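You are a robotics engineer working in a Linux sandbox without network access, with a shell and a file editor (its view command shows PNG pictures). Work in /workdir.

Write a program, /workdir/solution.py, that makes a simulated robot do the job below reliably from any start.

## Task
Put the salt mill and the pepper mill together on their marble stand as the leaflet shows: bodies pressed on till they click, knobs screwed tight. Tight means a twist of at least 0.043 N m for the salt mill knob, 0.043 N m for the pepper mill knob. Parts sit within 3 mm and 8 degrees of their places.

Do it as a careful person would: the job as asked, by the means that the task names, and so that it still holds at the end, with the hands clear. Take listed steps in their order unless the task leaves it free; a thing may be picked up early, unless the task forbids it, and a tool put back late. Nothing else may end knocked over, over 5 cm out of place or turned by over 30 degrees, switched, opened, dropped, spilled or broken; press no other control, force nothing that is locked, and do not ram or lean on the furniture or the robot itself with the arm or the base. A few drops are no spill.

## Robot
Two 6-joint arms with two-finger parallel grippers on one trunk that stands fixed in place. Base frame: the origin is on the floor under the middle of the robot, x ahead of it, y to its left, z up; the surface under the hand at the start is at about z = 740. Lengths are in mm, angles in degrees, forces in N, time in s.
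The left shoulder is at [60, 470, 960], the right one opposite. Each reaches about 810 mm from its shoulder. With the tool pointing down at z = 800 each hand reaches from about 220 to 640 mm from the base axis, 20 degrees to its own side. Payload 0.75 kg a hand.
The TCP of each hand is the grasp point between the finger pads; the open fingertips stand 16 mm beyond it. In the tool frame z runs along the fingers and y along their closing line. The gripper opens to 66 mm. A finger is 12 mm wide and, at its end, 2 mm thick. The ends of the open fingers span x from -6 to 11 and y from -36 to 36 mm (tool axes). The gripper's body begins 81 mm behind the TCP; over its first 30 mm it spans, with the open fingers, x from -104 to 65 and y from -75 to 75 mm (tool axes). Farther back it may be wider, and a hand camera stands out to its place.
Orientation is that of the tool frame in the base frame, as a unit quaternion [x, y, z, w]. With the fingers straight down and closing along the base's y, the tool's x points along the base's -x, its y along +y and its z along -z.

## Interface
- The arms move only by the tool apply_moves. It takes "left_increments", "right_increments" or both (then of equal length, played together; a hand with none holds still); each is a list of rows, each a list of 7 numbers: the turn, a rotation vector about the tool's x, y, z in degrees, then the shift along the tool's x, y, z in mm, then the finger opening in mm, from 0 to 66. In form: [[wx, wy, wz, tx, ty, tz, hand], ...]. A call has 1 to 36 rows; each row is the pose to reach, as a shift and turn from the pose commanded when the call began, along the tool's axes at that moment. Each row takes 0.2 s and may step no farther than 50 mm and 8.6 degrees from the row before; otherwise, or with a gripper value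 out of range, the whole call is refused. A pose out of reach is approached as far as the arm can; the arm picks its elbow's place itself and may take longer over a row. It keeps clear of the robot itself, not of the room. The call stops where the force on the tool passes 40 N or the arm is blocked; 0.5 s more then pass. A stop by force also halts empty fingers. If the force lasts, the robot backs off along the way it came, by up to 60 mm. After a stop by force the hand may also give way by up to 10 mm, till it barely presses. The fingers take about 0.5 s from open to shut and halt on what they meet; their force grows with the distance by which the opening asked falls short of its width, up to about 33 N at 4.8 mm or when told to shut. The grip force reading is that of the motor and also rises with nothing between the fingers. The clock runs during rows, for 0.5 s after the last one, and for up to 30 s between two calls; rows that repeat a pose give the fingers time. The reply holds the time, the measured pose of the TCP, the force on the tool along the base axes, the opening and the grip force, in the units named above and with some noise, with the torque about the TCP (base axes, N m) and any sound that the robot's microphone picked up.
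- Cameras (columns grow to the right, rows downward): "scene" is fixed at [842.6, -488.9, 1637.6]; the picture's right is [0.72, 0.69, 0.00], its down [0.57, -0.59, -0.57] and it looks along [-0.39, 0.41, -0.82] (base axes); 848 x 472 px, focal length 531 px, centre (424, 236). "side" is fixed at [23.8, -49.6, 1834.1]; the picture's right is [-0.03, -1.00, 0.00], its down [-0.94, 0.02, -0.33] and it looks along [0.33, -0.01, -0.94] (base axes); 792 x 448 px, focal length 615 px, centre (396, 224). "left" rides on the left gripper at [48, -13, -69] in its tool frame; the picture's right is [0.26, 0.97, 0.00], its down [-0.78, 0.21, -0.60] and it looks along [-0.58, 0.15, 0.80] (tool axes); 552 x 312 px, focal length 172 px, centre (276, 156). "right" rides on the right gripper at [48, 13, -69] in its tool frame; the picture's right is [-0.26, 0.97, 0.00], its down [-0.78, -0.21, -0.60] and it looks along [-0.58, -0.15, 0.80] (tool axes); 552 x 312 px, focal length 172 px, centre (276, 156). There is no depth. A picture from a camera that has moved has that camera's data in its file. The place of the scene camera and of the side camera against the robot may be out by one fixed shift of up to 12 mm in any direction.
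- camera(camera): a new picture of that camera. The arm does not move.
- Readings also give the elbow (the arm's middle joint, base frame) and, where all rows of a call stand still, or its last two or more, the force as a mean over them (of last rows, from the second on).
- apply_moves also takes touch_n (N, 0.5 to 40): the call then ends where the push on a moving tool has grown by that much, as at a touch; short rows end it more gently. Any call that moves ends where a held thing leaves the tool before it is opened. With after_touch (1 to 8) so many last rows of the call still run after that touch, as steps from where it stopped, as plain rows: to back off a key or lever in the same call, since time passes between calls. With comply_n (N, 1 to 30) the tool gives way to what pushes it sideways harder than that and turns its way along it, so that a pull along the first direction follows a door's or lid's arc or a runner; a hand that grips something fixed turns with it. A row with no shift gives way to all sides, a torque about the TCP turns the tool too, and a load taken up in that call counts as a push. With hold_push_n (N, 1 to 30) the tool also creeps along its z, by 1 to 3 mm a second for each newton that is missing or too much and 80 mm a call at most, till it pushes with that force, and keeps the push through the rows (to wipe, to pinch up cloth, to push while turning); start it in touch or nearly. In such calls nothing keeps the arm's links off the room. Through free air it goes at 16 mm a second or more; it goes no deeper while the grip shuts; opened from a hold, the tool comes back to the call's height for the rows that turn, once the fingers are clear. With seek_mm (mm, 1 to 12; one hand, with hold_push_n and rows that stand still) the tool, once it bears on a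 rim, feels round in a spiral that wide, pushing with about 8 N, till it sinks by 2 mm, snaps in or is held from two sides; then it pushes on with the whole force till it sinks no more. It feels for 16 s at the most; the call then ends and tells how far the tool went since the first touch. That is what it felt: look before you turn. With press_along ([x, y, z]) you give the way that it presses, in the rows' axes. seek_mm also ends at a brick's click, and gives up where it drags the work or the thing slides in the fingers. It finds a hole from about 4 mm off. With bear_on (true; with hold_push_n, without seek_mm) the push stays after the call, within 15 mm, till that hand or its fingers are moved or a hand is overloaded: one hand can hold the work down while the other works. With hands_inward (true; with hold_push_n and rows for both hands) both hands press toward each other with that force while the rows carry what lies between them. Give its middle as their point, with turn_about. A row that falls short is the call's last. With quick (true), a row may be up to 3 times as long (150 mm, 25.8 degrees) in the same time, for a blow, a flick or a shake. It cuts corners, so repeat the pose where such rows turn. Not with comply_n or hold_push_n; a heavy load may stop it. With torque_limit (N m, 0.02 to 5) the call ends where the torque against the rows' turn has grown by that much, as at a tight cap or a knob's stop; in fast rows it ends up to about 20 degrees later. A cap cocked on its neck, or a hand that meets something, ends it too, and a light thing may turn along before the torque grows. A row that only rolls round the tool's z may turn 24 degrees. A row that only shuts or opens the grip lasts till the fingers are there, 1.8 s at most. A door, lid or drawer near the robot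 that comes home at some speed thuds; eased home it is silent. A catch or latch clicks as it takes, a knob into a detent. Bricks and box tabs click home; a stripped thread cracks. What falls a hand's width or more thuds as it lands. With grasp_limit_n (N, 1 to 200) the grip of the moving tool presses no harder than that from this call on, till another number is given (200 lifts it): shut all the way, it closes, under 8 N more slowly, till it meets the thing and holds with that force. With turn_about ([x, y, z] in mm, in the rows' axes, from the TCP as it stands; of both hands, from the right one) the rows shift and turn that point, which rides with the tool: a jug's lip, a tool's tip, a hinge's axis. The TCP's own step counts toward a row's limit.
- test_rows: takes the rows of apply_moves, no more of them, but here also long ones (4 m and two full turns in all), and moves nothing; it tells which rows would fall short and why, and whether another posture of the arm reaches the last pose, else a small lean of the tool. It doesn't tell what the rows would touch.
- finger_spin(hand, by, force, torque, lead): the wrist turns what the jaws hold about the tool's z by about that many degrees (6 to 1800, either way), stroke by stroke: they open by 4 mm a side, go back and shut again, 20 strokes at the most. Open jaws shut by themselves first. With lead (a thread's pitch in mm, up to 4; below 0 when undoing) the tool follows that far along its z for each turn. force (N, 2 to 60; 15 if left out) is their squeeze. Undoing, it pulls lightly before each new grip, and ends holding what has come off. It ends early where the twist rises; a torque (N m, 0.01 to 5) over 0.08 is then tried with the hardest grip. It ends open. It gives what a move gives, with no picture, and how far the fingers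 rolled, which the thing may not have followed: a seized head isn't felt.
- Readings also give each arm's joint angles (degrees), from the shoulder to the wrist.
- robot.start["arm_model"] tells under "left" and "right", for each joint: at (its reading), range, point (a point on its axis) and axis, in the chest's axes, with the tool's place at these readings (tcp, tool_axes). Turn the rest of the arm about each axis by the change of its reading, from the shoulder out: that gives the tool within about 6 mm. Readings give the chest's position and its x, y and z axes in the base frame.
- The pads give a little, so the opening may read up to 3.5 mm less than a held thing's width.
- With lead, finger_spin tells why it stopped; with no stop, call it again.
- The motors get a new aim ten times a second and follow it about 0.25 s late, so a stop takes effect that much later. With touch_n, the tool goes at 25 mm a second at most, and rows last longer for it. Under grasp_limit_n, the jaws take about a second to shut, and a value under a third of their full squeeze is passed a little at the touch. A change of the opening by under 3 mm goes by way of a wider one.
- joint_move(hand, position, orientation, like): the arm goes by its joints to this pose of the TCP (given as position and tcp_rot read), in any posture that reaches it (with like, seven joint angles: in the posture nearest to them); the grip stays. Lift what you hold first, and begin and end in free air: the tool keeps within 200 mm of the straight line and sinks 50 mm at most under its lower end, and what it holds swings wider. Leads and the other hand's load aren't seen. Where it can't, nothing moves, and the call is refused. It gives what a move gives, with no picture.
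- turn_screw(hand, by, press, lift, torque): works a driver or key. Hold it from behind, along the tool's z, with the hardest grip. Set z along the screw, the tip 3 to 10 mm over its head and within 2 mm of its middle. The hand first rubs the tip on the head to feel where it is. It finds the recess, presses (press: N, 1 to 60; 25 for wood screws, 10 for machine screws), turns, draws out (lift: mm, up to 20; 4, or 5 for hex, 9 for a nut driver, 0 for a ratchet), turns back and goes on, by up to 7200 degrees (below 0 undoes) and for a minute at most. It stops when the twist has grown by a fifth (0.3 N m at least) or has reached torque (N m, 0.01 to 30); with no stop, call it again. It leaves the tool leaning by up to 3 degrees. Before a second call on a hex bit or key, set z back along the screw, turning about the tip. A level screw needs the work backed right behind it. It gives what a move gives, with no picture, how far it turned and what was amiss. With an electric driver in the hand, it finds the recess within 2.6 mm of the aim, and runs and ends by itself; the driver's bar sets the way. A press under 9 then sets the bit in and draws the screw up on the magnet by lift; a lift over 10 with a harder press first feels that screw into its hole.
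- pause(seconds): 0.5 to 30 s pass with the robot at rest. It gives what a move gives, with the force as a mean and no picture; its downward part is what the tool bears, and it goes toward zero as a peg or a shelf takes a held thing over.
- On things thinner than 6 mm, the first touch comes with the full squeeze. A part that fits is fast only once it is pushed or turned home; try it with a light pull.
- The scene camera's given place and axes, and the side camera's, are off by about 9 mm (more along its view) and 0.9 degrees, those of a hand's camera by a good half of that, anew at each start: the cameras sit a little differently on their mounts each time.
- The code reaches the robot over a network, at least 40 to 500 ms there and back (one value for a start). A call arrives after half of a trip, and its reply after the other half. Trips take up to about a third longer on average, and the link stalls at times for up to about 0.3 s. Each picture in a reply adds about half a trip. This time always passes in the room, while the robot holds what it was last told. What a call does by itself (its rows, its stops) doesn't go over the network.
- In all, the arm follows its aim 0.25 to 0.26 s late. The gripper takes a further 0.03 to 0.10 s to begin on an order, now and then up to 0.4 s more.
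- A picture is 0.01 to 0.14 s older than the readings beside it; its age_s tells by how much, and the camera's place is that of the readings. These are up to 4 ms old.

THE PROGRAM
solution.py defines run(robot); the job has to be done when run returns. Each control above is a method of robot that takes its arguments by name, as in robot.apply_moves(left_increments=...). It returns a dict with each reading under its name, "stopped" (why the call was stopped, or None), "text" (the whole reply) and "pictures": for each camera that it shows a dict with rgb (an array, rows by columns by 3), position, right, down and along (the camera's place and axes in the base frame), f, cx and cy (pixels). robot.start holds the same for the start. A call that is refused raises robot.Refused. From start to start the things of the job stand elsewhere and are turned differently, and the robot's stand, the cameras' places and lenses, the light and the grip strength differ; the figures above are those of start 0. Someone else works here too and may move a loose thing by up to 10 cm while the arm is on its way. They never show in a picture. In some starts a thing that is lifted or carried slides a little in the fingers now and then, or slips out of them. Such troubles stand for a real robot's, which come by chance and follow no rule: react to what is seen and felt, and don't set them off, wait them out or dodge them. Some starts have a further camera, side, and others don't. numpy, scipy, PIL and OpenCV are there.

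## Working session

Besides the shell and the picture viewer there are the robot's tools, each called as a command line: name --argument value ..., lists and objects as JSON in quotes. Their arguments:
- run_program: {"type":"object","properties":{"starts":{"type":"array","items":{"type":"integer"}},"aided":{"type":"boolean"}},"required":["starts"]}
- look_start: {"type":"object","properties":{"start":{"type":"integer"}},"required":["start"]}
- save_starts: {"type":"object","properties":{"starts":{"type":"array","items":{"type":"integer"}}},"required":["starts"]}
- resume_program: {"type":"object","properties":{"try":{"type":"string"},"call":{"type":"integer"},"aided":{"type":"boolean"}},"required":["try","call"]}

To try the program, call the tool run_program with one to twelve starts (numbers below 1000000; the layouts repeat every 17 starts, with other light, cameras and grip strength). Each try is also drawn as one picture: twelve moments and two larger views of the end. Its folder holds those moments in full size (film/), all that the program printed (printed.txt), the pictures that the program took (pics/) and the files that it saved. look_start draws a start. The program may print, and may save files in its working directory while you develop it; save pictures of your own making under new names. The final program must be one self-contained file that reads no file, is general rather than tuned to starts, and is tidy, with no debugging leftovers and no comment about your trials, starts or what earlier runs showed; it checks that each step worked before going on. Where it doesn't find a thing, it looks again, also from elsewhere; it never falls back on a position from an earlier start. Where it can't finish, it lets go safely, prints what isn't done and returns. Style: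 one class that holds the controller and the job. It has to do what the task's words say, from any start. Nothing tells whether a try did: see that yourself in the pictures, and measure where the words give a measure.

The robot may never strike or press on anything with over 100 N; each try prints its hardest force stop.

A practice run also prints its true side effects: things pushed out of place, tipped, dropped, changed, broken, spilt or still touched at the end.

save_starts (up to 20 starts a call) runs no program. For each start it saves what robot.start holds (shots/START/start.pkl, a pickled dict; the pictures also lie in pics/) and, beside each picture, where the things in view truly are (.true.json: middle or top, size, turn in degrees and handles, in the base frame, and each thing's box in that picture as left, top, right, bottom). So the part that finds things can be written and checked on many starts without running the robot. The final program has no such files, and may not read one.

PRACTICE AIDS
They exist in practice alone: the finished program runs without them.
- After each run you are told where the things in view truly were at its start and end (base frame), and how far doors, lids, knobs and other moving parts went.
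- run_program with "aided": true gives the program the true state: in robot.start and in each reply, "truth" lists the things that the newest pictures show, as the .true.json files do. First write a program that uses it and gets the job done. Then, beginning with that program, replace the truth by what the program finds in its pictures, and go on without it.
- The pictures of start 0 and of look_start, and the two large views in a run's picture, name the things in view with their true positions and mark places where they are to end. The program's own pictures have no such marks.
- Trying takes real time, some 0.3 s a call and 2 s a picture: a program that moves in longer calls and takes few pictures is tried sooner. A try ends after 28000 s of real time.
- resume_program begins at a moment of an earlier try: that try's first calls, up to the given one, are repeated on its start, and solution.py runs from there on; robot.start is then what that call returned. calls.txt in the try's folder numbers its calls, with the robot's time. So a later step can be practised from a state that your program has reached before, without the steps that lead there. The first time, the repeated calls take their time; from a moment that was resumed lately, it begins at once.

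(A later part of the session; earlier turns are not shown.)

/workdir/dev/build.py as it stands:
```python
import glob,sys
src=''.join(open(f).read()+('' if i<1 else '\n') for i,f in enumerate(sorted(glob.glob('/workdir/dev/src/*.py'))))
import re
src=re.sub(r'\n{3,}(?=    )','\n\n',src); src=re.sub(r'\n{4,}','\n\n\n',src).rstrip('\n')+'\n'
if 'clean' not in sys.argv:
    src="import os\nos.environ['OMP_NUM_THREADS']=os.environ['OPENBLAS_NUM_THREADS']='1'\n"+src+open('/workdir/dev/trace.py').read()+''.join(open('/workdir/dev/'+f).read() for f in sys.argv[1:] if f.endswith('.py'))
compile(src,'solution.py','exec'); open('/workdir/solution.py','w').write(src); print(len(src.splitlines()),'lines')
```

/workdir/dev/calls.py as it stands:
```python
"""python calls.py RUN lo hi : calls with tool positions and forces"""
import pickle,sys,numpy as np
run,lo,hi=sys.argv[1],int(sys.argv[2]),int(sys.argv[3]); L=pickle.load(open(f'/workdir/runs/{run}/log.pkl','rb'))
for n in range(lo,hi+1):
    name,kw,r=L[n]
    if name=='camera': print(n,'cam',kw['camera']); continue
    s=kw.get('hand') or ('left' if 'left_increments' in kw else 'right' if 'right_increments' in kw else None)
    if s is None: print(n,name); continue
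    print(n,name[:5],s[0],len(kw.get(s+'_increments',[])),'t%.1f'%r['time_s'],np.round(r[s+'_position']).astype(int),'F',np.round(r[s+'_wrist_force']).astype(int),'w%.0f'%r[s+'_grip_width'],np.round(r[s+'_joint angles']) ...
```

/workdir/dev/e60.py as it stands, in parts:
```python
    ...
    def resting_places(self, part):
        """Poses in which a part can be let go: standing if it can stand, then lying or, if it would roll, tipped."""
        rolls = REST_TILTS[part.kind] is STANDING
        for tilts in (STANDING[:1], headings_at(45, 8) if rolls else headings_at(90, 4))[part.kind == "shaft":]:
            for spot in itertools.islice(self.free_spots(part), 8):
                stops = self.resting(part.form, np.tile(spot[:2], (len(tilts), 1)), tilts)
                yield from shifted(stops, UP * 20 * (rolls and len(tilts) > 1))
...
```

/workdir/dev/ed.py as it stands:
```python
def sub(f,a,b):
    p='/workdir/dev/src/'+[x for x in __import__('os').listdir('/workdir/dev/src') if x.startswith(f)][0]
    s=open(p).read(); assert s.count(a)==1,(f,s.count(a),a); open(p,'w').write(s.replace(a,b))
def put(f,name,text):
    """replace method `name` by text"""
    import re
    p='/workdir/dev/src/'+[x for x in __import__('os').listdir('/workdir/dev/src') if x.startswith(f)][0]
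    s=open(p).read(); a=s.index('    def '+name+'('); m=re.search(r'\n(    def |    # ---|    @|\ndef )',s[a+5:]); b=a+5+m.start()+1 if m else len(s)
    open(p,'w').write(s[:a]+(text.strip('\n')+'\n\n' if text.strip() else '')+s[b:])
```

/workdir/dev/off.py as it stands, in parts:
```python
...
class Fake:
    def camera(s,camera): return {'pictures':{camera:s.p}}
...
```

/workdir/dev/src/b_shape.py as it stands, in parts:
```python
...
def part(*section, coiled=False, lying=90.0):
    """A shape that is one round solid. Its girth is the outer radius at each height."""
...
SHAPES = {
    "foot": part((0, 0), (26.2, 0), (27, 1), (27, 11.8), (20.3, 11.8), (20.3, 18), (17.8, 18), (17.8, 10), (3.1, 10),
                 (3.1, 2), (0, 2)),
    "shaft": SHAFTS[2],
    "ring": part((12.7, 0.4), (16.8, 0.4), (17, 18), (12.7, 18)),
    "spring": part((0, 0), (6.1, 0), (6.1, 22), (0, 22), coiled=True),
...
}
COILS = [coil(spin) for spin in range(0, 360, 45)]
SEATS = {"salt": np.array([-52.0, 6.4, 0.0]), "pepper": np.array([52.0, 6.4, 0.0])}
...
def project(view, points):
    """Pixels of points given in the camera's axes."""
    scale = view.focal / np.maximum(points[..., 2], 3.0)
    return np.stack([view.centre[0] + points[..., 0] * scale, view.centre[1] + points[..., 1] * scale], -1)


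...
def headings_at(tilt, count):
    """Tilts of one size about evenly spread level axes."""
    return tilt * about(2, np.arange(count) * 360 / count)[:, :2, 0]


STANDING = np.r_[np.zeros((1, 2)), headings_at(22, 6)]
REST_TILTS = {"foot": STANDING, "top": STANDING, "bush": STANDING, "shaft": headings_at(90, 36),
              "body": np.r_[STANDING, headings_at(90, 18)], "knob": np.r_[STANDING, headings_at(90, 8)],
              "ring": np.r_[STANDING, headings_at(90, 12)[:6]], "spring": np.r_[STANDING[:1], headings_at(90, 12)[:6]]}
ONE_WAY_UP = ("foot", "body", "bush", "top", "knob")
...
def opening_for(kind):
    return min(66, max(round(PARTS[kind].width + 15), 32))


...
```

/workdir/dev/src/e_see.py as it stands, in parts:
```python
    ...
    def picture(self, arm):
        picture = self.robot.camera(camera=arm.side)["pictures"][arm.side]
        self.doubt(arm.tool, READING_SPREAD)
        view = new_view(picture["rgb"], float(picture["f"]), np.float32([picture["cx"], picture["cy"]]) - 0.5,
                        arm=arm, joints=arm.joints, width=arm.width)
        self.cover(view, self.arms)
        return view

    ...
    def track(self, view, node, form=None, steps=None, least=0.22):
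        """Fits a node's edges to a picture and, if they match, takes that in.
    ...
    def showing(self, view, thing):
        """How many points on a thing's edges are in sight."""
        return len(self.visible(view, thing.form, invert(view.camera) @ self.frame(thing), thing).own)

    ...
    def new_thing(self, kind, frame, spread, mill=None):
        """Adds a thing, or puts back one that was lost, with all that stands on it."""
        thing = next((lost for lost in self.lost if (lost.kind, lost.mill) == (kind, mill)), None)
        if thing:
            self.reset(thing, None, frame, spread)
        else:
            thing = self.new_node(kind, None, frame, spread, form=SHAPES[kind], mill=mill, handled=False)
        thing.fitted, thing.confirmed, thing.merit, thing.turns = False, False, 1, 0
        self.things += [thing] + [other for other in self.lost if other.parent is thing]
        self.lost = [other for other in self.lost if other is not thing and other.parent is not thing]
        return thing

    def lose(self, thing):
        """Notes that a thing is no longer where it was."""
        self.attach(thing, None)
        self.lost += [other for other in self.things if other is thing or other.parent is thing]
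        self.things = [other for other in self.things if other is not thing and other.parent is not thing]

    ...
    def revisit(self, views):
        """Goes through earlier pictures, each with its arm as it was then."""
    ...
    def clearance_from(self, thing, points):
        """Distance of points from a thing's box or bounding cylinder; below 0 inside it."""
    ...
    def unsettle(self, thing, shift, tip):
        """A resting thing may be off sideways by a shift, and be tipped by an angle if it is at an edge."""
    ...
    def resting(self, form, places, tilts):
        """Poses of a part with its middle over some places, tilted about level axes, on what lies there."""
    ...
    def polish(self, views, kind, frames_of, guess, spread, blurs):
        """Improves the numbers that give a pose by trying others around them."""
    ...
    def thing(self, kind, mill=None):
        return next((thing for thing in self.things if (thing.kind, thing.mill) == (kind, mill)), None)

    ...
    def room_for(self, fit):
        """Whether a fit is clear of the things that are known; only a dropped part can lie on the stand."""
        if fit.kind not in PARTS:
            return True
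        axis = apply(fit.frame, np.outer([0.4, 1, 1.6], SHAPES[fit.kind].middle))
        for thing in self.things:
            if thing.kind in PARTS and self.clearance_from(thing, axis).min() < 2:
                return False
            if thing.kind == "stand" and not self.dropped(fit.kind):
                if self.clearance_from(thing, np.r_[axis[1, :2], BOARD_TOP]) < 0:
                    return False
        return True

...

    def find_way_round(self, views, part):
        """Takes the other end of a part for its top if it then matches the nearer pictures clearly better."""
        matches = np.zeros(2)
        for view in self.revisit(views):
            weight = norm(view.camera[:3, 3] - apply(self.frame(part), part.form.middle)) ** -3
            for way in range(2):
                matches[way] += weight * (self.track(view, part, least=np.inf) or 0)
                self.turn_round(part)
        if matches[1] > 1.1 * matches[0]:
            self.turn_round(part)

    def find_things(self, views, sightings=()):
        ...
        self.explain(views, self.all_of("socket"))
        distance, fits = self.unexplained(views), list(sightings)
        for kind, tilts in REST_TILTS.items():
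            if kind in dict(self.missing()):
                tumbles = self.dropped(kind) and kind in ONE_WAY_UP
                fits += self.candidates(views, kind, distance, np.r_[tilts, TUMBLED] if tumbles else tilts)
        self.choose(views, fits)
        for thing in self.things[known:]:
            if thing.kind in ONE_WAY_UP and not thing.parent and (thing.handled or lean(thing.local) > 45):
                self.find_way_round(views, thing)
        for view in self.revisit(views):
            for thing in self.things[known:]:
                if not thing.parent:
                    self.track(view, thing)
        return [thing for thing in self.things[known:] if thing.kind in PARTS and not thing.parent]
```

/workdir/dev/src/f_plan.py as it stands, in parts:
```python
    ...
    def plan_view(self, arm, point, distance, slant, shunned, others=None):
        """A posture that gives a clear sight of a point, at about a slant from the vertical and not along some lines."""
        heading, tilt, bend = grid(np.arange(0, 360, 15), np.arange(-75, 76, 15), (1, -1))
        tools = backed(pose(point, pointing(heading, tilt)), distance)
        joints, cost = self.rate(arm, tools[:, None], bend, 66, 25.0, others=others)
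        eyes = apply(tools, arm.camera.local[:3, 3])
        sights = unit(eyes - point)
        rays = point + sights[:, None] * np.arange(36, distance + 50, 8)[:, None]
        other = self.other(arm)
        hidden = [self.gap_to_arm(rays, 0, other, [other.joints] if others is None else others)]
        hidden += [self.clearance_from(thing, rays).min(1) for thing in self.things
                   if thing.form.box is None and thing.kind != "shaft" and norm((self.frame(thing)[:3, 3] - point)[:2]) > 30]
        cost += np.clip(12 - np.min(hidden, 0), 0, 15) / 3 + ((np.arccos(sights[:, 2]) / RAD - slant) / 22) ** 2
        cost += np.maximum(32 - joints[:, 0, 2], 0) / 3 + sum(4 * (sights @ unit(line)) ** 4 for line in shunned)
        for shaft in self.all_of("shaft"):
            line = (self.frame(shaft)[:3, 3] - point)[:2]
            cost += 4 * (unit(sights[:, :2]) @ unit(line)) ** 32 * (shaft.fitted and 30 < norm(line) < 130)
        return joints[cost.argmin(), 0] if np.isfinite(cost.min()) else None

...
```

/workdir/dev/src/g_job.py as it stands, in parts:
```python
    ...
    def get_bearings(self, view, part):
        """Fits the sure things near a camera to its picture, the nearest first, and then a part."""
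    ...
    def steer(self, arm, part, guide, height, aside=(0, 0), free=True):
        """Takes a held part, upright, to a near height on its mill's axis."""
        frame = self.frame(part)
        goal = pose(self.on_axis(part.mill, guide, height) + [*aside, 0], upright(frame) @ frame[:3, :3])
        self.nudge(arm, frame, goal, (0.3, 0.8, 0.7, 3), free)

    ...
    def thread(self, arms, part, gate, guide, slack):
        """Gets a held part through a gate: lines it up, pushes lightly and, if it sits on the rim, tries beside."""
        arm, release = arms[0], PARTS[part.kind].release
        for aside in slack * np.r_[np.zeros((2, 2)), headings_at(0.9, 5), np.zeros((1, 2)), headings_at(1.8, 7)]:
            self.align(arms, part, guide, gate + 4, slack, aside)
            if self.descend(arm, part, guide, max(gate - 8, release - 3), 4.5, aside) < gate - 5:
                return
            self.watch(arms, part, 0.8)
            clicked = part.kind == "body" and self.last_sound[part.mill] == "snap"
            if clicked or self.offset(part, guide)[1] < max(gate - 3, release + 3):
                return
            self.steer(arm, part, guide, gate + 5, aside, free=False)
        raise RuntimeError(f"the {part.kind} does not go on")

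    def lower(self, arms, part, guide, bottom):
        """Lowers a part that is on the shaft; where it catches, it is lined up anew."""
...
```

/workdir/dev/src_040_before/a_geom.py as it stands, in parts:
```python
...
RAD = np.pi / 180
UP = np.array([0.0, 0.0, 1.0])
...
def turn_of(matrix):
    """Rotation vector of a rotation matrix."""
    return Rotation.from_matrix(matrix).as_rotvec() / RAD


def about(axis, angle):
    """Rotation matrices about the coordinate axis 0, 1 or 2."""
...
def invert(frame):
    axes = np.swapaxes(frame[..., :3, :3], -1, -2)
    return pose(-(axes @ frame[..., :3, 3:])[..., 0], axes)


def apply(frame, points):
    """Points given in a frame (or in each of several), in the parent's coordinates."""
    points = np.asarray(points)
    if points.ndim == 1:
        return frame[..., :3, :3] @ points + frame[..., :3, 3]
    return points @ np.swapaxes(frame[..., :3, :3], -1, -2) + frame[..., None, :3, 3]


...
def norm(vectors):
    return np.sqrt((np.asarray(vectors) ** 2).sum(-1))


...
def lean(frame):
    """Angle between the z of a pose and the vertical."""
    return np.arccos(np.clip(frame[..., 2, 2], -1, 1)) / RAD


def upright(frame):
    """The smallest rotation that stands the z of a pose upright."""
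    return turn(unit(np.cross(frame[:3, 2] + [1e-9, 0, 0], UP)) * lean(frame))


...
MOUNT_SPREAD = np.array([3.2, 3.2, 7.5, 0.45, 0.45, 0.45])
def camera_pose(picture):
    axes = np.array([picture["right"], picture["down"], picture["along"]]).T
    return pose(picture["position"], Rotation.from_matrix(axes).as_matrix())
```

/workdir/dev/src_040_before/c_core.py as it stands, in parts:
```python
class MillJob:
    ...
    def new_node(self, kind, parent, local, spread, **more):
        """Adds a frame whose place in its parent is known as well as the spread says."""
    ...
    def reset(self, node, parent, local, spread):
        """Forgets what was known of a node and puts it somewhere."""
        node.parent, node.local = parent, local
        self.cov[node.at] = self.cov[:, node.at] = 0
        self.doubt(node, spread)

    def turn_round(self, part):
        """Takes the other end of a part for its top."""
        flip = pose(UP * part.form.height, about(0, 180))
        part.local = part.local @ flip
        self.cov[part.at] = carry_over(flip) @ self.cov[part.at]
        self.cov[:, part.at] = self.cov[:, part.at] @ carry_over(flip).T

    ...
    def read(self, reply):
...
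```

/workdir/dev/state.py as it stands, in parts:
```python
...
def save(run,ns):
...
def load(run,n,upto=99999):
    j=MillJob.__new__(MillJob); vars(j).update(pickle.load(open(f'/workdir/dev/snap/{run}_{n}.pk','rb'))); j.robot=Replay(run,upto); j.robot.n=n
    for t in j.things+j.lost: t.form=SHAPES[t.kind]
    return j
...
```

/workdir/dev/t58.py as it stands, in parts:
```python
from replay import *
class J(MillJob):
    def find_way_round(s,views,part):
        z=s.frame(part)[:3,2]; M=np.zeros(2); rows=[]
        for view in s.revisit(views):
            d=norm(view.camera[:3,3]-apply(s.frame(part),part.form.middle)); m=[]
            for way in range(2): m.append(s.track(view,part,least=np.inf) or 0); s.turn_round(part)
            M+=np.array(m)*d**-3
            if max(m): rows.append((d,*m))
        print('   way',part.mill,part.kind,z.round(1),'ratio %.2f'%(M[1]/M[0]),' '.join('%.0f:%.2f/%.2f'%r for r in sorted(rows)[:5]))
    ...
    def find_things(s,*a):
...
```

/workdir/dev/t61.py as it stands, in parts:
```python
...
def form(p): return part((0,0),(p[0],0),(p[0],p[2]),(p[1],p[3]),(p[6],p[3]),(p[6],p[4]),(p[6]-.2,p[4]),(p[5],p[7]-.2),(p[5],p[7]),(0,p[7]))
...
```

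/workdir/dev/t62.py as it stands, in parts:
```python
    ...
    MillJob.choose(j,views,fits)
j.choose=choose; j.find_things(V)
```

View /workdir/v/a.png

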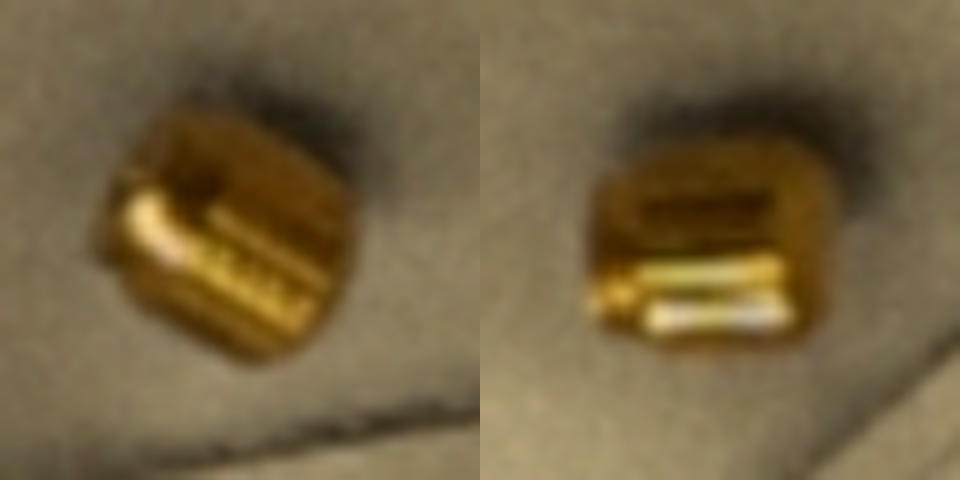

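```bash
cd /workdir/dev; cat > t64.py <<'EOF'
"""attitude test: python t64.py RUN SNAP lo hi kind"""
from t58 import *
import state, time
run,sn,lo,hi,kind=sys.argv[1:6]; j=state.load(run,sn); j.__class__=J; r=j.robot; V=[]
for t in list(j.things):
    if t.kind==kind and not t.fitted and t.handled: j.lose(t)
for n in range(int(lo),int(hi)+1):
    name,kw,rep=r.L[n]
    if name!='camera': j.read(rep)
    else: r.n=n-1; V.append(j.picture(j.arms[kw['camera']=='right']))
new=j.find_things(V); part=[t for t in new if t.kind==kind][0]
mid=apply(j.frame(part),part.form.middle)
V.sort(key=lambda v:norm(v.camera[:3,3]-mid))
print([round(norm(v.camera[:3,3]-mid)) for v in V])
for v in j.revisit(V[:4]): j.get_bearings(v,part)
mid=apply(j.frame(part),part.form.middle); print(mid)
tilts=np.r_[STANDING[:1],headings_at(180,1),headings_at(90,12)]
t0=time.time()
fl=np.array([[8.1*a[:,0]+4.9*UP,8.1*a[:,0]+15.5*UP,a[:,1],a[:,0]] for a in about(2,np.arange(0,360,24))])
plain=SHAPES['knob']; SHAPES['fl']=Record(**{**vars(plain),'lines':fl})
for tilt,frame in zip(tilts,j.resting(part.form,np.tile(mid[:2],(len(tilts),1)),tilts)):
    def frames_of(tries): return j.resting(part.form,tries[:,:2],tries[:,2:])
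    near=V[:2]
    for v in near: v.free=np.ones_like(v.free); v.clues={}
    fit=j.polish(near,'fl' if kind=='knob' else kind,frames_of,np.r_[mid[:2],tilt],np.array([3,3,10*(norm(tilt)>0),10*(norm(tilt)>0)]),(1,1,1,0,0,0))
    j.reset(part,None,fit.frame,np.zeros(6)); j.unsettle(part,1,3)
    m=[j.track(v,part,least=np.inf) or 0 for v in j.revisit(V[:4])]
    print(tilt.round(),'%.2f'%fit.match,apply(fit.frame,part.form.middle).round(1),fit.frame[:3,2].round(2),np.round(m,2))
print(time.time()-t0)
from PIL import Image
tiles=[]
for v in j.revisit(V[:2]):
    p=project(v,apply(invert(j.frame(v.arm.camera)),mid)); x,y=np.round(p).astype(int); h=24 if kind=='knob' else 45
    c=np.pad(v.rgb,((h,h),(h,h),(0,0)))[y:y+2*h,x:x+2*h]; tiles.append(cv2.resize(c,(360,360),interpolation=cv2.INTER_CUBIC))
Image.fromarray(np.hstack(tiles)).save('/workdir/v/a%s.png'%lo)
EOF
export OMP_NUM_THREADS=1 OPENBLAS_NUM_THREADS=1; (python t64.py 039_start108 1889s 1889 1947 knob > /tmp/a1.txt 2>&1 &  python t64.py 039_start108 1889s 2007 2070 knob > /tmp/a2.txt 2>&1; wait); cat /tmp/a1.txt /tmp/a2.txt; grep -n "knob" /workdir/runs/039_start116/printed.txt /workdir/runs/039_start108/printed.txt | head -40; ls snap
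```

```text
   way pepper knob [0. 0. 1.] ratio 0.88 150:0.23/0.21 150:0.24/0.17 310:0.28/0.29 334:0.34/0.43 356:0.39/0.42
1946 found pknob0.13[551. 123. 749.] []
[150, 151, 310, 335, 357, 404, 415, 415, 423, 428, 445, 445, 485]
[551.25 123.48 748.79]
[0. 0.] 0.23 [550.9 124.2 749.2] [0. 0. 1.] [0.24 0.25 0.28 0.35]
[180.   0.] 0.22 [548.6 124.8 749.3] [-0. -0. -1.] [0.21 0.23 0.29 0.43]
[90.  0.] 0.25 [548.2 123.3 748.1] [-0.34 -0.94  0.  ] [0.27 0.26 0.1  0.26]
[78. 45.] 0.15 [547.9 121.7 748.1] [ 0.5  -0.87  0.  ] [0.26 0.25 0.23 0.19]
[45. 78.] 0.18 [552.  123.7 748.1] [ 0.88 -0.47  0.  ] [0.4  0.19 0.29 0.29]
[ 0. 90.] 0.26 [550.1 123.  748.1] [0.98 0.19 0.  ] [0.29 0.16 0.22 0.13]
[-45.  78.] 0.40 [551.6 121.  748.1] [0.77 0.64 0.  ] [0.37 0.35 0.24 0.28]
[-78.  45.] 0.40 [551.8 121.2 748.1] [0.73 0.69 0.  ] [0.36 0.33 0.24 0.26]
[-90.   0.] 0.21 [548.2 123.1 748.1] [-0.1  1.   0. ] [0.17 0.15 0.19 0.22]
[-78. -45.] 0.21 [549.  122.3 749.9] [-0.54  0.7   0.48] [0.25 0.22 0.24 0.28]
[-45. -78.] 0.12 [552.8 122.4 748.1] [-0.54  0.84  0.  ] [0.29 0.19 0.14 0.16]
[ -0. -90.] 0.23 [550.6 124.5 748.1] [-0.97  0.23  0.  ] [0.22 0.29 0.25 0.2 ]
[ 45. -78.] 0.34 [552.  122.3 748.1] [-0.84 -0.54  0.  ] [0.28 0.14 0.22 0.42]
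[ 78. -45.] 0.34 [550.7 120.9 748.1] [-0.63 -0.77  0.  ] [0.26 0.23 0.24 0.3 ]
2.3408706188201904
   way pepper knob [0. 0. 1.] ratio 1.07 300:0.24/0.38 323:0.40/0.39 334:0.44/0.48 354:0.48/0.40 401:0.33/0.31
2069 found pknob0.24[408.  39. 767.] []
[274, 297, 300, 306, 307, 320, 323, 334, 351, 354, 401, 454, 512, 517]
[407.82  38.2  766.51]
[0. 0.] 0.11 [406.3  42.4 766.4] [0. 0. 1.] [0.  0.  0.3 0. ]
[180.   0.] 0.08 [405.2  42.1 767.2] [-0.04 -0.16 -0.99] [0.   0.   0.17 0.  ]
[90.  0.] 0.05 [406.6  44.2 765.3] [-0.15 -0.99  0.  ] [0.   0.   0.17 0.  ]
[78. 45.] 0.06 [408.9  32.7 765.3] [ 0.33 -0.94  0.  ] [0.  0.  0.2 0. ]
[45. 78.] 0.04 [406.   41.2 765.3] [ 1.   -0.09  0.  ] [0.   0.   0.22 0.  ]
[ 0. 90.] 0.07 [404.2  41.7 765.3] [ 0.94 -0.34  0.  ] [0.   0.   0.22 0.  ]
[-45.  78.] 0.02 [403.5  29.9 765.3] [0.87 0.5  0.  ] [0.  0.  0.1 0. ]
[-78.  45.] 0.00 [406.5  37.4 765.3] [0.42 0.91 0.  ] [0.   0.   0.13 0.  ]
[-90.   0.] 0.01 [407.6  40.4 765.3] [0.32 0.95 0.  ] [0.   0.   0.25 0.  ]
[-78. -45.] 0.10 [409.2  33.5 765.3] [-0.47  0.88  0.  ] [0.   0.   0.25 0.  ]
[-45. -78.] 0.12 [408.2  37.  765.3] [-0.7   0.71  0.  ] [0.   0.53 0.23 0.  ]
[ -0. -90.] 0.08 [405.6  41.2 765.3] [-0.96  0.28  0.  ] [0.   0.   0.26 0.  ]
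[ 45. -78.] 0.04 [404.6  27.5 765.3] [-0.96 -0.28  0.  ] [0.   0.   0.06 0.  ]
[ 78. -45.] 0.04 [407.1  42.7 765.3] [-0.31 -0.95  0.  ] [0.   0.   0.22 0.  ]
1.6924524307250977
/workdir/runs/039_start116/printed.txt:10:pepper knob: the knob is not in its place.
/workdir/runs/039_start116/printed.txt:11:pepper knob: the knob slipped out of the fingers.
/workdir/runs/039_start116/printed.txt:12:pepper knob: the knob is not in its place.
/workdir/runs/039_start116/printed.txt:13:pepper knob: the knob is not to be found.
/workdir/runs/039_start116/printed.txt:14:pepper knob: the knob is not to be found.
/workdir/runs/039_start116/printed.txt:15:pepper knob: the knob is not to be found.
/workdir/runs/039_start116/printed.txt:16:pepper knob: the knob is not to be found.
/workdir/runs/039_start116/printed.txt:17:pepper knob: the knob is not to be found.
/workdir/runs/039_start116/printed.txt:18:Not done: salt top, salt knob, salt knob's tightening, pepper knob, pepper knob's tightening.
/workdir/runs/039_start108/printed.txt:5:pepper knob: the knob is not in its place.
/workdir/runs/039_start108/printed.txt:6:pepper knob: the knob is not in its place.
/workdir/runs/039_start108/printed.txt:7:pepper knob: the knob is not to be found.
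/workdir/runs/039_start108/printed.txt:8:pepper knob: the knob is not to be found.
/workdir/runs/039_start108/printed.txt:9:pepper knob: the knob is not to be found.
/workdir/runs/039_start108/printed.txt:10:pepper knob: the knob is not to be found.
/workdir/runs/039_start108/printed.txt:11:pepper knob: the knob is not to be found.
/workdir/runs/039_start108/printed.txt:12:pepper knob: the knob is not to be found.
/workdir/runs/039_start108/printed.txt:13:Not done: pepper knob, pepper knob's tightening.
038_start35_188.pk
038_start35_290.pk
038_start35_300.pk
038_start35_310.pk
038_start35_320.pk
038_start40_1270.pk
038_start40_1279.pk
038_start40_502.pk
038_start40_505.pk
038_start40_510.pk
038_start40_520.pk
038_start40_576.pk
038_start40_582.pk
038_start48_1261.pk
038_start48_1262.pk
038_start48_179.pk
038_start48_259.pk
038_start48_519.pk
038_start48_523.pk
038_start48_739.pk
039_start103.ev
039_start103_132f.pk
039_start103_144p.pk
039_start103_168i.pk
039_start103_178f.pk
039_start103_192p.pk
039_start103_225i.pk
039_start103_235f.pk
039_start103_249p.pk
039_start103_274i.pk
039_start103_283f.pk
039_start103_296p.pk
039_start103_327i.pk
039_start103_337f.pk
039_start108.ev
039_start108_1115f.pk
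039_start108_1129p.pk
039_start108_1161i.pk
039_start108_1170f.pk
039_start108_1185p.pk
039_start108_1254i.pk
039_start108_1263f.pk
039_start108_1277p.pk
039_start108_1308i.pk
039_start108_1316f.pk
039_start108_1330p.pk
039_start108_1361i.pk
039_start108_1370f.pk
039_start108_1385p.pk
039_start108_1408i.pk
039_start108_1416t.pk
039_start108_1731f.pk
039_start108_1746p.pk
039_start108_1869i.pk
039_start108_1878f.pk
039_start108_1889s.pk
039_start108_1900e.pk
039_start108_204f.pk
039_start108_216p.pk
039_start108_253i.pk
039_start108_262f.pk
039_start108_276p.pk
039_start108_300i.pk
039_start108_308f.pk
039_start108_321p.pk
039_start108_351i.pk
039_start108_361f.pk
039_start108_376p.pk
039_start108_407i.pk
039_start108_417f.pk
039_start108_435f.pk
039_start108_440f.pk
039_start108_440s.pk
039_start108_488p.pk
039_start108_521i.pk
039_start108_530f.pk
039_start108_545p.pk
039_start108_579i.pk
039_start108_588f.pk
039_start108_594f.pk
039_start108_606p.pk
039_start108_641i.pk
039_start108_650f.pk
039_start108_665p.pk
039_start108_697i.pk
039_start108_706f.pk
039_start108_719p.pk
039_start108_780i.pk
039_start108_790f.pk
039_start108_805p.pk
039_start108_858i.pk
039_start108_867f.pk
039_start108_880p.pk
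039_start110.ev
039_start110_162f.pk
039_start110_176p.pk
039_start110_182f.pk
039_start110_182s.pk
039_start110_283p.pk
039_start110_302i.pk
039_start110_307f.pk
039_start110_321p.pk
039_start110_349i.pk
039_start110_358f.pk
039_start110_371p.pk
039_start110_395i.pk
039_start110_404f.pk
039_start110_418p.pk
039_start110_451i.pk
039_start110_460f.pk
039_start110_475p.pk
039_start110_502i.pk
039_start110_507f.pk
039_start110_518p.pk
039_start110_545i.pk
039_start110_550f.pk
039_start110_562p.pk
039_start110_599i.pk
039_start110_608f.pk
039_start110_621p.pk
039_start110_656i.pk
039_start110_665f.pk
039_start110_677p.pk
039_start110_760e.pk
039_start116.ev
039_start116_1034p.pk
039_start116_1301f.pk
039_start116_1315p.pk
039_start116_1566f.pk
039_start116_1566s.pk
039_start116_1623r.pk
039_start116_1637p.pk
039_start116_1654f.pk
039_start116_1654s.pk
039_start116_1707r.pk
039_start116_1718f.pk
039_start116_1718s.pk
039_start116_1772r.pk
039_start116_1786p.pk
039_start116_1813p.pk
039_start116_187r.pk
039_start116_199p.pk
039_start116_2056f.pk
039_start116_2056s.pk
039_start116_2112r.pk
039_start116_2126p.pk
039_start116_2146f.pk
039_start116_2146s.pk
039_start116_215f.pk
039_start116_2216p.pk
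039_start116_2245i.pk
039_start116_2253f.pk
039_start116_2268p.pk
039_start116_2295i.pk
039_start116_2303f.pk
039_start116_230p.pk
039_start116_2313s.pk
039_start116_2390f.pk
039_start116_2390s.pk
039_start116_2437p.pk
039_start116_2465i.pk
039_start116_2474f.pk
039_start116_2484s.pk
039_start116_2500e.pk
039_start116_252i.pk
039_start116_261f.pk
039_start116_275p.pk
039_start116_301i.pk
039_start116_312f.pk
039_start116_327p.pk
039_start116_348i.pk
039_start116_358f.pk
039_start116_373p.pk
039_start116_403i.pk
039_start116_413f.pk
039_start116_428p.pk
039_start116_464i.pk
039_start116_475f.pk
039_start116_490p.pk
039_start116_517i.pk
039_start116_521f.pk
039_start116_536p.pk
039_start116_570i.pk
039_start116_579f.pk
039_start116_593p.pk
039_start116_625i.pk
039_start116_634f.pk
039_start116_646p.pk
039_start116_697i.pk
039_start116_706f.pk
039_start116_716f.pk
039_start116_716s.pk
039_start116_774p.pk
039_start116_816i.pk
039_start116_825f.pk
039_start116_838p.pk
039_start116_879i.pk
039_start116_889f.pk
039_start116_903p.pk
039_start116_935i.pk
039_start116_944f.pk
039_start116_961f.pk
039_start116_961s.pk
039_start116_998f.pk
039_start116_998s.pk
```

```bash
cd /workdir/dev; cat > e62.py <<'EOF'
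from ed import *
sub('b_','''COILS = [coil''','''KNURL = [[8.1 * out + 4.9 * UP, 8.1 * out + 15.5 * UP, np.cross(UP, out), out]
         for out in about(2, np.arange(0, 360, 24))[:, :, 0]]
SHAPES["knurled knob"] = Record(**{**vars(SHAPES["knob"]), "lines": np.array(KNURL)})
COILS = [coil''')
sub('e_','''    def find_way_round(self''','''    def find_attitude(self, views, part):
        """Tries a dropped part standing, on its head and lying; keeps what the two nearest pictures match best."""
        def frames_of(tries):
            return self.resting(part.form, tries[:, :2], tries[:, 2:])

        frame, kind = self.frame(part), "knurled knob" if part.kind == "knob" else part.kind
        middle = apply(frame, part.form.middle)
        views = sorted(views, key=lambda view: norm(view.camera[:3, 3] - middle) + 999 * (self.showing(view, part) < 15))
        views = [Record(**{**vars(view), "free": np.uint8(np.isinf(view.cover)), "clues": {}}) for view in views[:2]]
        tilts = np.r_[[-turn_of(upright(frame))[:2]], STANDING[:1], headings_at(180, 1), headings_at(90, 12)]
        fits = [self.polish(views, kind, frames_of, np.r_[middle[:2], tilt],
                            np.repeat([3.0, 10.0 * (5 < norm(tilt) < 175)], 2), (1, 1, 1, 0, 0, 0)) for tilt in tilts]
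        self.reset(part, None, max(fits, key=lambda fit: fit.match).frame, np.zeros(6))
        self.unsettle(part, 2, 3 * (lean(part.local) > 1))

    def find_way_round(self''')
sub('e_','''            if thing.kind in ONE_WAY_UP and not thing.parent and (thing.handled or lean(thing.local) > 45):
                self.find_way_round(views, thing)
''','''            if thing.kind in ONE_WAY_UP and not thing.parent:
                if thing.handled:
                    self.find_attitude(views, thing)
                if lean(thing.local) > 45:
                    self.find_way_round(views, thing)
''')
sub('e_','''        thing.fitted, thing.confirmed, thing.merit, thing.turns = False, False, 1, 0
''','''        thing.fitted, thing.confirmed, thing.tumbled, thing.merit, thing.turns = False, False, thing.handled, 1, 0
''')
sub('g_','''            self.steer(arm, part, guide, gate + 5, aside, free=False)
        raise''','''            self.steer(arm, part, guide, gate + 5, aside, free=False)
        if part.kind == "knob" and part.tumbled:
            self.turn_round(part)
        raise''')
EOF
python e62.py; python build.py; sed -i 's/^j.choose=choose; j.find_things(V)/j.choose=choose; j.find_things(V)/' t62.py
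export OMP_NUM_THREADS=1 OPENBLAS_NUM_THREADS=1; (python t62.py 039_start108 1889s 1889 1947 knob > /tmp/a1.txt 2>&1; python t62.py 039_start108 1889s 2007 2070 knob >> /tmp/a1.txt 2>&1 ) &  (python t62.py 039_start116 998s 998 1020 top > /tmp/a2.txt 2>&1; python t62.py 039_start116 961s 961 983 top >> /tmp/a2.txt 2>&1); wait; grep -E "way|found|Error|line" /tmp/a1.txt /tmp/a2.txt;  ls snap | grep 116_2; python calls.py 039_start116 2305 2392 | grep -E "cam|thud" | tr '\n' ' '
```

```text
2472 lines
/tmp/a1.txt:   way pepper knob [0.8 0.7 0. ] ratio 0.72 151:0.36/0.19 153:0.33/0.23 312:0.24/0.22 335:0.24/0.38 358:0.21/0.24
/tmp/a1.txt:1946 found pknob0.13[551. 122. 750.][ 0.8  0.6 -0.1] []
/tmp/a1.txt:   way pepper knob [-0.7  0.7  0. ] ratio 1.53 298:0.00/0.23 300:0.22/0.14 324:0.20/0.33 334:0.11/0.27 355:0.24/0.30
/tmp/a1.txt:2069 found pknob0.24[408.  37. 765.][-0.7  0.7  0. ] []
/tmp/a2.txt:   way salt top [ 0. -0. -1.] ratio 0.92 181:0.48/0.47 182:0.49/0.44 306:0.43/0.36 314:0.45/0.36 354:0.51/0.42
/tmp/a2.txt:1019 found stop0.31[512. 529. 756.][ 0.  0. -1.] []
/tmp/a2.txt:982 found stop0.25[589. 524. 757.] []
039_start116_2056f.pk
039_start116_2056s.pk
039_start116_2112r.pk
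039_start116_2126p.pk
039_start116_2146f.pk
039_start116_2146s.pk
039_start116_215f.pk
039_start116_2216p.pk
039_start116_2245i.pk
039_start116_2253f.pk
039_start116_2268p.pk
039_start116_2295i.pk
039_start116_2303f.pk
039_start116_230p.pk
039_start116_2313s.pk
039_start116_2390f.pk
039_start116_2390s.pk
039_start116_2437p.pk
039_start116_2465i.pk
039_start116_2474f.pk
039_start116_2484s.pk
039_start116_2500e.pk
039_start116_252i.pk
039_start116_261f.pk
039_start116_275p.pk
2306 cam left 2311 cam right 2317 cam left 2321 cam left 2325 cam left 2329 cam left 2333 cam left 2338 cam left 2344 cam right 2348 cam right 2352 cam right 2356 cam right 2360 cam right 2366 cam right 2370 cam right 2377 cam right 2379 cam right 2381 cam right 
```

```bash
cd /workdir/dev; cat trace.py; cat build.py; python build.py clean >/dev/null; awk 'length>120{print FILENAME": "FNR": "$0}' src/*.py; export OMP_NUM_THREADS=1 OPENBLAS_NUM_THREADS=1; cat t55.py; head -5 /workdir/runs/039_start108/trace.txt
```

```text
# ======== development hooks ========
import pickle, time, traceback, os, sys
cv2.setNumThreads(1)
np.set_printoptions(precision=2, suppress=True, linewidth=200)
class Tap:
    def __init__(s, robot):
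        s.r=robot; s.start=robot.start; s.Refused=robot.Refused; s.truth=robot.start.get('truth'); s.n=0; s.t=0; s.pics=0
        s.log=[('start',{},s.strip(robot.start))]
    def strip(s,r):
        d={k:v for k,v in r.items() if k not in('pictures','text')}
        d['pictures']={c:{k:v for k,v in p.items() if k!='rgb'} for c,p in r['pictures'].items()}
        return d
    def __getattr__(s,name):
        def f(**kw):
            if time.time()-T0>CAP: raise TimeoutError('real time cap')
            try: r=getattr(s.r,name)(**kw)
            except s.Refused as e: say('REFUSED',name,str(e)[:150]); raise
            s.n+=1; s.t=r.get('time_s',s.t); s.log.append((name,kw,s.strip(r)))
            if 'truth' in r: s.truth=r['truth']
            if s.n%400==0: pickle.dump(s.log,open('log.pkl','wb'))
            if r.get('heard'): say('HEARD',r['heard'])
            if r.get('stopped'): say('STOPPED',r['stopped'])
            return r
        return f
LOG=open('trace.txt','w',buffering=1); DEPTH=[0]; TAP=[None]; TRACKS=[]; PEND=[]; T0=time.time()
def flush():
    if PEND: LOG.write('%4d %s. %s\n'%(TAP[0].n,' '*DEPTH[0],' '.join(PEND))); PEND.clear()
def say(*a):
    flush(); LOG.write('%4d %s%s\n'%(TAP[0].n,' '*DEPTH[0],' '.join(('%.2f'%x if isinstance(x,float) else str(x)) for x in a)))
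def nm(x):
    if isinstance(x,Record): return getattr(x,'side',None) or ((getattr(x,'mill',None) or '')[:1].upper()+x.kind if hasattr(x,'kind') else '')
    if isinstance(x,(str,int,float)): return x if not isinstance(x,float) else round(x,1)
    return ''
def hook(name,after=None,quiet=False):
    f=getattr(MillJob,name)
    def g(s,*a,**k):
        if not quiet: say(name,*[nm(x) for x in a if nm(x)!=''],'[t%.0f r%.0f c%.0f]'%(TAP[0].t,time.time()-T0,time.process_time()) if DEPTH[0]<2 else '')
        DEPTH[0]+=1
        try:
            r=f(s,*a,**k)
            if after: after(s,r,*a)
            return r
        except RuntimeError as e:
            if not getattr(e,'said',0): say('!!',str(e)); e.said=1
            raise
        finally: flush(); DEPTH[0]-=1
    setattr(MillJob,name,g)
def true_of(s,t):
    m=apply(s.frame(t),t.form.middle); c=[x for x in TAP[0].truth or [] if t.kind in x['name']]
    if not c: return ''
    n=min(c,key=lambda x:norm(np.array(x['centre'])-m))
    return 'T%s/%d'%(str(np.array(n['centre']).astype(int)).replace('  ',' '),n['tilt']) if norm(np.array(n['centre'])-m)<60 else ''
def a_track(s,r,view,node,*a):
    if r is not None and node.kind not in('board','tool') and DEPTH[0]<9 and not getattr(s,'hush',0): PEND.append('%s%s%.2f'%(view.arm.side[0]+':',nm(node)[:4],r))
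    if hasattr(node,'form'): TRACKS.append((getattr(view,'n',-1),view.arm.side,node.kind,s.relation(node,view.arm.camera)[0],r))
def _track(f):
    def g(s,view,node,*a,**k):
        r=f(s,view,node,*a,**k); a_track(s,r,view,node); return r
    return g
MillJob.track=_track(MillJob.track)
def _pic(f):
    def g(s,arm):
        v=f(s,arm); v.n=TAP[0].n; return v
    return g
MillJob.picture=_pic(MillJob.picture)
def _hush(f):
    def g(s,*a):
        s.hush=1
        try: r=f(s,*a)
        finally: s.hush=0
        if r: say('found',*['%s%.2f%s'%(nm(t)[:4],t.merit,'/%.0f'%lean(s.frame(t)) if lean(s.frame(t))>3 else '') for t in r],'missing',s.missing())
        return r
    return g
MillJob.find_things=_hush(MillJob.find_things); MillJob.calibrate=_hush(MillJob.calibrate)
def a_watch(s,r,arms,part,*a):
    g=getattr(s,'guide','stand')
    try: b,h=s.offset(part,g)
    except RuntimeError: return
    PEND.append('=> %s h%.1f l%.1f %s %s'%(b,h,lean(s.frame(part)),true_of(s,part),true_of(s,s.thing(g,part.mill)) if g!='stand' else ''))
def _steer(f):
    def g(s,arm,part,guide,height,*a,**k):
        s.guide=guide; r=f(s,arm,part,guide,height,*a,**k); b,h=s.offset(part,guide)
        PEND.append('>%.1f:%.1f(%.1f,F%.0f)'%(height,h,norm(b),arm.force[2])); return r
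    return g
MillJob.steer=_steer(MillJob.steer)
def a_plan(s,r,*a):
    if np.isfinite(r.cost): PEND.append('plan %s t%.0f o%.0f c%.1f'%(r.arm.side[0],np.degrees(np.arccos(-r.hold[2,2]))*(1 if r.hold[2,0]<=0 else -1),r.opening,r.cost))
    else: PEND.append('noplan')
for n in 'fell_into_place lower take_stock search identify close_looks fit make_room relay pick set_down insert thread twist_home press inspect tighten lose'.split(): hook(n)
hook('watch',a_watch,True); hook('plan_transfer',a_plan,True)
hook('pinch',lambda s,r,arm,*a:PEND.append('w%.1f'%arm.width),True)
hook('plan_view',lambda s,r,*a:PEND.append('view' if r is not None else 'NOVIEW'),True)
hook('plan_screwing',lambda s,r,*a:PEND.append('hold %s %s stroke %d c%.0f'%(r.still.kind,r.still.arm.side,7.5*(len(r.stroke)-1),r.cost)),True)
hook('stroke',lambda s,r,plan,top,knob,g:PEND.append('TW %.2f turns %.1f gap %.1f'%(r,knob.turns,apply(invert(s.frame(top)),s.frame(knob)[:3,3])[2]-top.form.height)),True)
hook('get_bearings',lambda s,r,view,part:PEND.append('=> %s %s l%.0f %s'%(nm(part),apply(s.frame(part),part.form.middle).round(1),lean(s.frame(part)),true_of(s,part))),True)
import fcntl,random
def gate(name):
    f=getattr(MillJob,name)
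    def g(s,*a):
        h=None
        while h is None and TAP[0] is not None:
            for i in range(GATES):
                c=open('/tmp/gate%d'%i,'w')
                try: fcntl.flock(c,fcntl.LOCK_EX|fcntl.LOCK_NB); h=c; break
                except OSError: c.close()
            else: time.sleep(3)
        try: return f(s,*a)
        finally:
            import gc,ctypes; gc.collect(); ctypes.CDLL('libc.so.6').malloc_trim(0)
            if h: h.close()
    setattr(MillJob,name,g)
CAP=8400; GATES=5; gate('take_stock'); gate('search')
hook('recapture',lambda s,r,*a:PEND.append('RECAP%.2f'%r),True)
def run(robot):
    TAP[0]=robot=Tap(robot); job=MillJob(robot)
    try: job.run()
    except Exception: say(traceback.format_exc()); print(traceback.format_exc()[-600:])
    finally:
        import resource; say('END t%.0f r%.0f c%.0f m%d'%(robot.t,time.time()-T0,time.process_time(),resource.getrusage(0).ru_maxrss//1024))
        pickle.dump(robot.log,open('log.pkl','wb')); pickle.dump(TRACKS,open('tracks.pkl','wb'))
import glob,sys
src=''.join(open(f).read()+('' if i<1 else '\n') for i,f in enumerate(sorted(glob.glob('/workdir/dev/src/*.py'))))
import re
src=re.sub(r'\n{3,}(?=    )','\n\n',src); src=re.sub(r'\n{4,}','\n\n\n',src).rstrip('\n')+'\n'
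if 'clean' not in sys.argv:
    src="import os\nos.environ['OMP_NUM_THREADS']=os.environ['OPENBLAS_NUM_THREADS']='1'\n"+src+open('/workdir/dev/trace.py').read()+''.join(open('/workdir/dev/'+f).read() for f in sys.argv[1:] if f.endswith('.py'))
compile(src,'solution.py','exec'); open('/workdir/solution.py','w').write(src); print(len(src.splitlines()),'lines')
src/b_shape.py: 30:     key = (round(math.atan2(off, eye[2]) / RAD / 3), round(8 * math.log(math.hypot(off, eye[2]))), round(4 * math.log(gap)))
src/b_shape.py: 93:     hulls = [np.concatenate([circle * np.interp(z + inward, heights, radii) + UP * z for z, inward in ((low, 1), (high, -1))])
src/b_shape.py: 95:     skin = [circle[::2] * radii[i] + UP * heights[i] for i in np.linspace(2, len(radii) - 1, 2 + len(radii) // 20, dtype=int)]
src/b_shape.py: 470:     return [(opening_for(kind), [0, 0, 0], 0), (narrow, [0, 0, 0], 9), (wide, [0, aside, 0], 14), (wide, [0, -aside, 0], 14)]
src/c_core.py: 36:         arm.camera = self.new_node("camera", arm.tool, invert(read) @ camera_pose(reply["pictures"][side]), MOUNT_SPREAD)
src/e_see.py: 397:         chance = (0.17 if fit.kind == "spring" else 0.25) + (0.15 if fit.kind == "shaft" else 0.04) * (lean(fit.frame) > 1)
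src/e_see.py: 447:         views = sorted(views, key=lambda view: norm(view.camera[:3, 3] - middle) + 999 * (self.showing(view, part) < 15))
src/f_plan.py: 46:                     close &= np.abs(near[:, axis] - corners[:, axis].mean()) < np.ptp(corners[:, axis]) / 2 + 30 + needed
src/f_plan.py: 173:         ways = [(STANDING[:1], 0), (headings_at(55, 4), 45) if REST_TILTS[part.kind] is STANDING else (headings_at(90, 4), 0)]
src/f_plan.py: 199:         """A posture that gives a clear sight of a point, at about a slant from the vertical and not along some lines."""
src/f_plan.py: 209:                    if thing.form.box is None and thing.kind != "shaft" and norm((self.frame(thing)[:3, 3] - point)[:2]) > 30]
from world import *
for s in range(17):
    txt='%2d'%s
    for m in SEATS:
        j=world(s,'knob',m); p=j.thing('knob',m)
        if not p: txt+=' | -'; continue
        g,rise=j.destination(p)
        txt+=' | '+show(j.plan_transfer(p,j.frame(p),g,rise))+'  pos '+show(j.plan_transfer(p,j.frame(p),g,rise,GRASP_TILTS[GRASP_TILTS>10]))
        tl=np.array([15,25,35,45,55,65]); 
        for arm in j.arms:
            pu=j.plan_puts(arm,p,grasps(11,0,tl),g,rise); txt+=' %s%s'%(arm.side[0],np.array([pu.cost[pu.which==w].min() for w in range(len(tl))]).clip(0,99).round().astype(int))
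    print(txt,flush=True)
   4 take_stock [t6 r173 c1]
 100  identify [t121 r262 c4]
 100   found Psha0.34 Ssha0.20 Sfoo0.28 Pfoo0.36/24 Ptop0.56 Stop0.10 Sbus0.22 Pbus0.30 Pbod0.49 Sbod0.21 Pkno0.33 Skno0.26 Prin0.47 Srin0.38 Pspr0.23 Sspr0.11 missing []
 100   close_looks Sfoot 40 
 100     . view
```

```bash
cd /workdir/dev; cat > e63.py <<'EOF'
from ed import *
sub('b_','''    key = (round(math.atan2(off, eye[2]) / RAD / 3), round(8 * math.log(math.hypot(off, eye[2]))), round(4 * math.log(gap)))
''','''    slant, distance = math.atan2(off, eye[2]) / RAD, math.hypot(off, eye[2])
    key = (round(slant / 3), round(8 * math.log(distance)), round(4 * math.log(gap)))
''')
sub('b_','''    hulls = [np.concatenate([circle * np.interp(z + inward, heights, radii) + UP * z for z, inward in ((low, 1), (high, -1))])
             for low, high in zip(levels, levels[1:])]
    skin = [circle[::2] * radii[i] + UP * heights[i] for i in np.linspace(2, len(radii) - 1, 2 + len(radii) // 20, dtype=int)]
''','''    hulls = [np.r_[circle * np.interp(low + 1, heights, radii) + UP * low,
                   circle * np.interp(high - 1, heights, radii) + UP * high] for low, high in zip(levels, levels[1:])]
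    skin = [circle[::2] * radii[i] + UP * heights[i]
            for i in np.linspace(2, len(radii) - 1, 2 + len(radii) // 20, dtype=int)]
''')
sub('b_','''    return [(opening_for(kind), [0, 0, 0], 0), (narrow, [0, 0, 0], 9), (wide, [0, aside, 0], 14), (wide, [0, -aside, 0], 14)]
''','''    return [(opening_for(kind), [0, 0, 0], 0), (narrow, [0, 0, 0], 9),
            (wide, [0, aside, 0], 14), (wide, [0, -aside, 0], 14)]
''')
sub('c_','''        arm.camera = self.new_node("camera", arm.tool, invert(read) @ camera_pose(reply["pictures"][side]), MOUNT_SPREAD)
''','''        mount = invert(read) @ camera_pose(reply["pictures"][side])
        arm.camera = self.new_node("camera", arm.tool, mount, MOUNT_SPREAD)
''')
sub('e_','''        chance = (0.17 if fit.kind == "spring" else 0.25) + (0.15 if fit.kind == "shaft" else 0.04) * (lean(fit.frame) > 1)
''','''        chance = 0.17 if fit.kind == "spring" else 0.25
        chance += (0.15 if fit.kind == "shaft" else 0.04) * (lean(fit.frame) > 1)
''')
sub('e_','''        views = sorted(views, key=lambda view: norm(view.camera[:3, 3] - middle) + 999 * (self.showing(view, part) < 15))
''','''        views = sorted(views, key=lambda view: (self.showing(view, part) < 15, norm(view.camera[:3, 3] - middle)))
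''')
sub('f_','''                    close &= np.abs(near[:, axis] - corners[:, axis].mean()) < np.ptp(corners[:, axis]) / 2 + 30 + needed
''','''                    reach = np.ptp(corners[:, axis]) / 2 + 30 + needed
                    close &= np.abs(near[:, axis] - corners[:, axis].mean()) < reach
''')
sub('f_','''        ways = [(STANDING[:1], 0), (headings_at(55, 4), 45) if REST_TILTS[part.kind] is STANDING else (headings_at(90, 4), 0)]
''','''        rolls = REST_TILTS[part.kind] is STANDING
        ways = [(STANDING[:1], 0), (headings_at(55, 4), 45) if rolls else (headings_at(90, 4), 0)]
''')
sub('f_','''"""A posture that gives a clear sight of a point, at about a slant from the vertical and not along some lines."""''','''"""A posture with a clear sight of a point, at about a slant from the vertical and not along some lines."""''')
sub('f_','''        hidden += [self.clearance_from(thing, rays).min(1) for thing in self.things
                   if thing.form.box is None and thing.kind != "shaft" and norm((self.frame(thing)[:3, 3] - point)[:2]) > 30]
''','''        for thing in self.things:
            if thing.form.box is None and thing.kind != "shaft" and norm((self.frame(thing)[:3, 3] - point)[:2]) > 30:
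                hidden.append(self.clearance_from(thing, rays).min(1))
''')
EOF
python e63.py; python build.py clean; python lint.py; grep -h END /workdir/runs/039_*/trace.txt; export OMP_NUM_THREADS=1 OPENBLAS_NUM_THREADS=1; cat world.py; grep -n "def " /workdir/dev/replay.py | head
```

```text
2356 lines
undefined attrs set() unused {'run', '__init__'}
unused globals set()
long []
1748 END t2437 r4879 c241 m343
2138 END t3196 r5506 c396 m421
1952 END t2997 r5485 c268 m322
2779 END t3042 r4646 c388 m408
1778 END t2582 r4864 c234 m423
 871 END t950 r2045 c162 m312
1943 END t2942 r5470 c264 m365
1753 END t2832 r5297 c260 m391
2052 END t3139 r5959 c394 m347
2072 END t2670 r5264 c293 m356
3133 END t3308 r4579 c668 m354
4176 END t4537 r7140 c680 m390
"""a job from the true layout: world(s, kind) has all steps before that kind done"""
from off import *
def world(s,kind,mill='salt'):
    r=Fake(); r.start=pickle.load(open(f'/workdir/shots/{s}/start.pkl','rb')); j=MillJob(r); j.floor=TABLE; T=lay.truth(s); Z=np.zeros(6)
    for arm in j.arms: j.read_joints(arm,j.parked(arm))
    for t in T:
        if 'shaft' in t['name']:
            b=j.new_thing('board',pose([t['centre'][0]-82,t['centre'][1],BOARD_TOP],about(2,90)),Z)
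            for k,a in FITTINGS.items():
                p=pose([0,-a,0]); j.reset(j.new_thing(k,p,Z),b,p,Z)
    st=[t for t in T if 'stand' in t['name']][0]; stand=j.new_thing('stand',pose([*st['centre'][:2],STAND_TOP],about(2,st['yaw'])),Z)
    seen=set(); order=[(k,m) for k in PARTS for m in SEATS]
    for t in T:
        k=t['name'].split()[-1]
        if k in PARTS:
            m=t['name'].split()[0] if t['name'].split()[0] in SEATS else ('salt' if (k,'salt') not in seen else 'pepper')
            if (k,m) in seen: continue
            seen.add((k,m)); ax=about(2,t['yaw'])@about(1,t['tilt']); p=j.new_thing(k,pose(np.array(t['centre'])-ax[:,2]*SHAPES[k].height/2,ax),Z,m)
    for k,m in order[:order.index((kind,mill))]:
        p=j.thing(k,m) or j.new_thing(k,np.eye(4),Z,m); j.reset(p,stand,pose(SEATS[m]+UP*PARTS[k].rest),Z); p.fitted=True
    return j
def tilt_of(r): return np.degrees(np.arccos(-r.hold[2,2]))*(1 if r.hold[2,0]<=0 else -1)
def show(r): return '%s t%3.0f c%4.1f'%(r.arm.side[0],tilt_of(r),r.cost) if np.isfinite(r.cost) else 'none'
6:    def __init__(s,run,upto):
9:    def __getattr__(s,name):
10:        def f(**kw):
19:def replay(run,upto,cls=None):
24:def truths(run,upto=0):
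31:def compare(j,TT):
37:def load_views(run,upto,cls=None):
45:def own_code(run):
```

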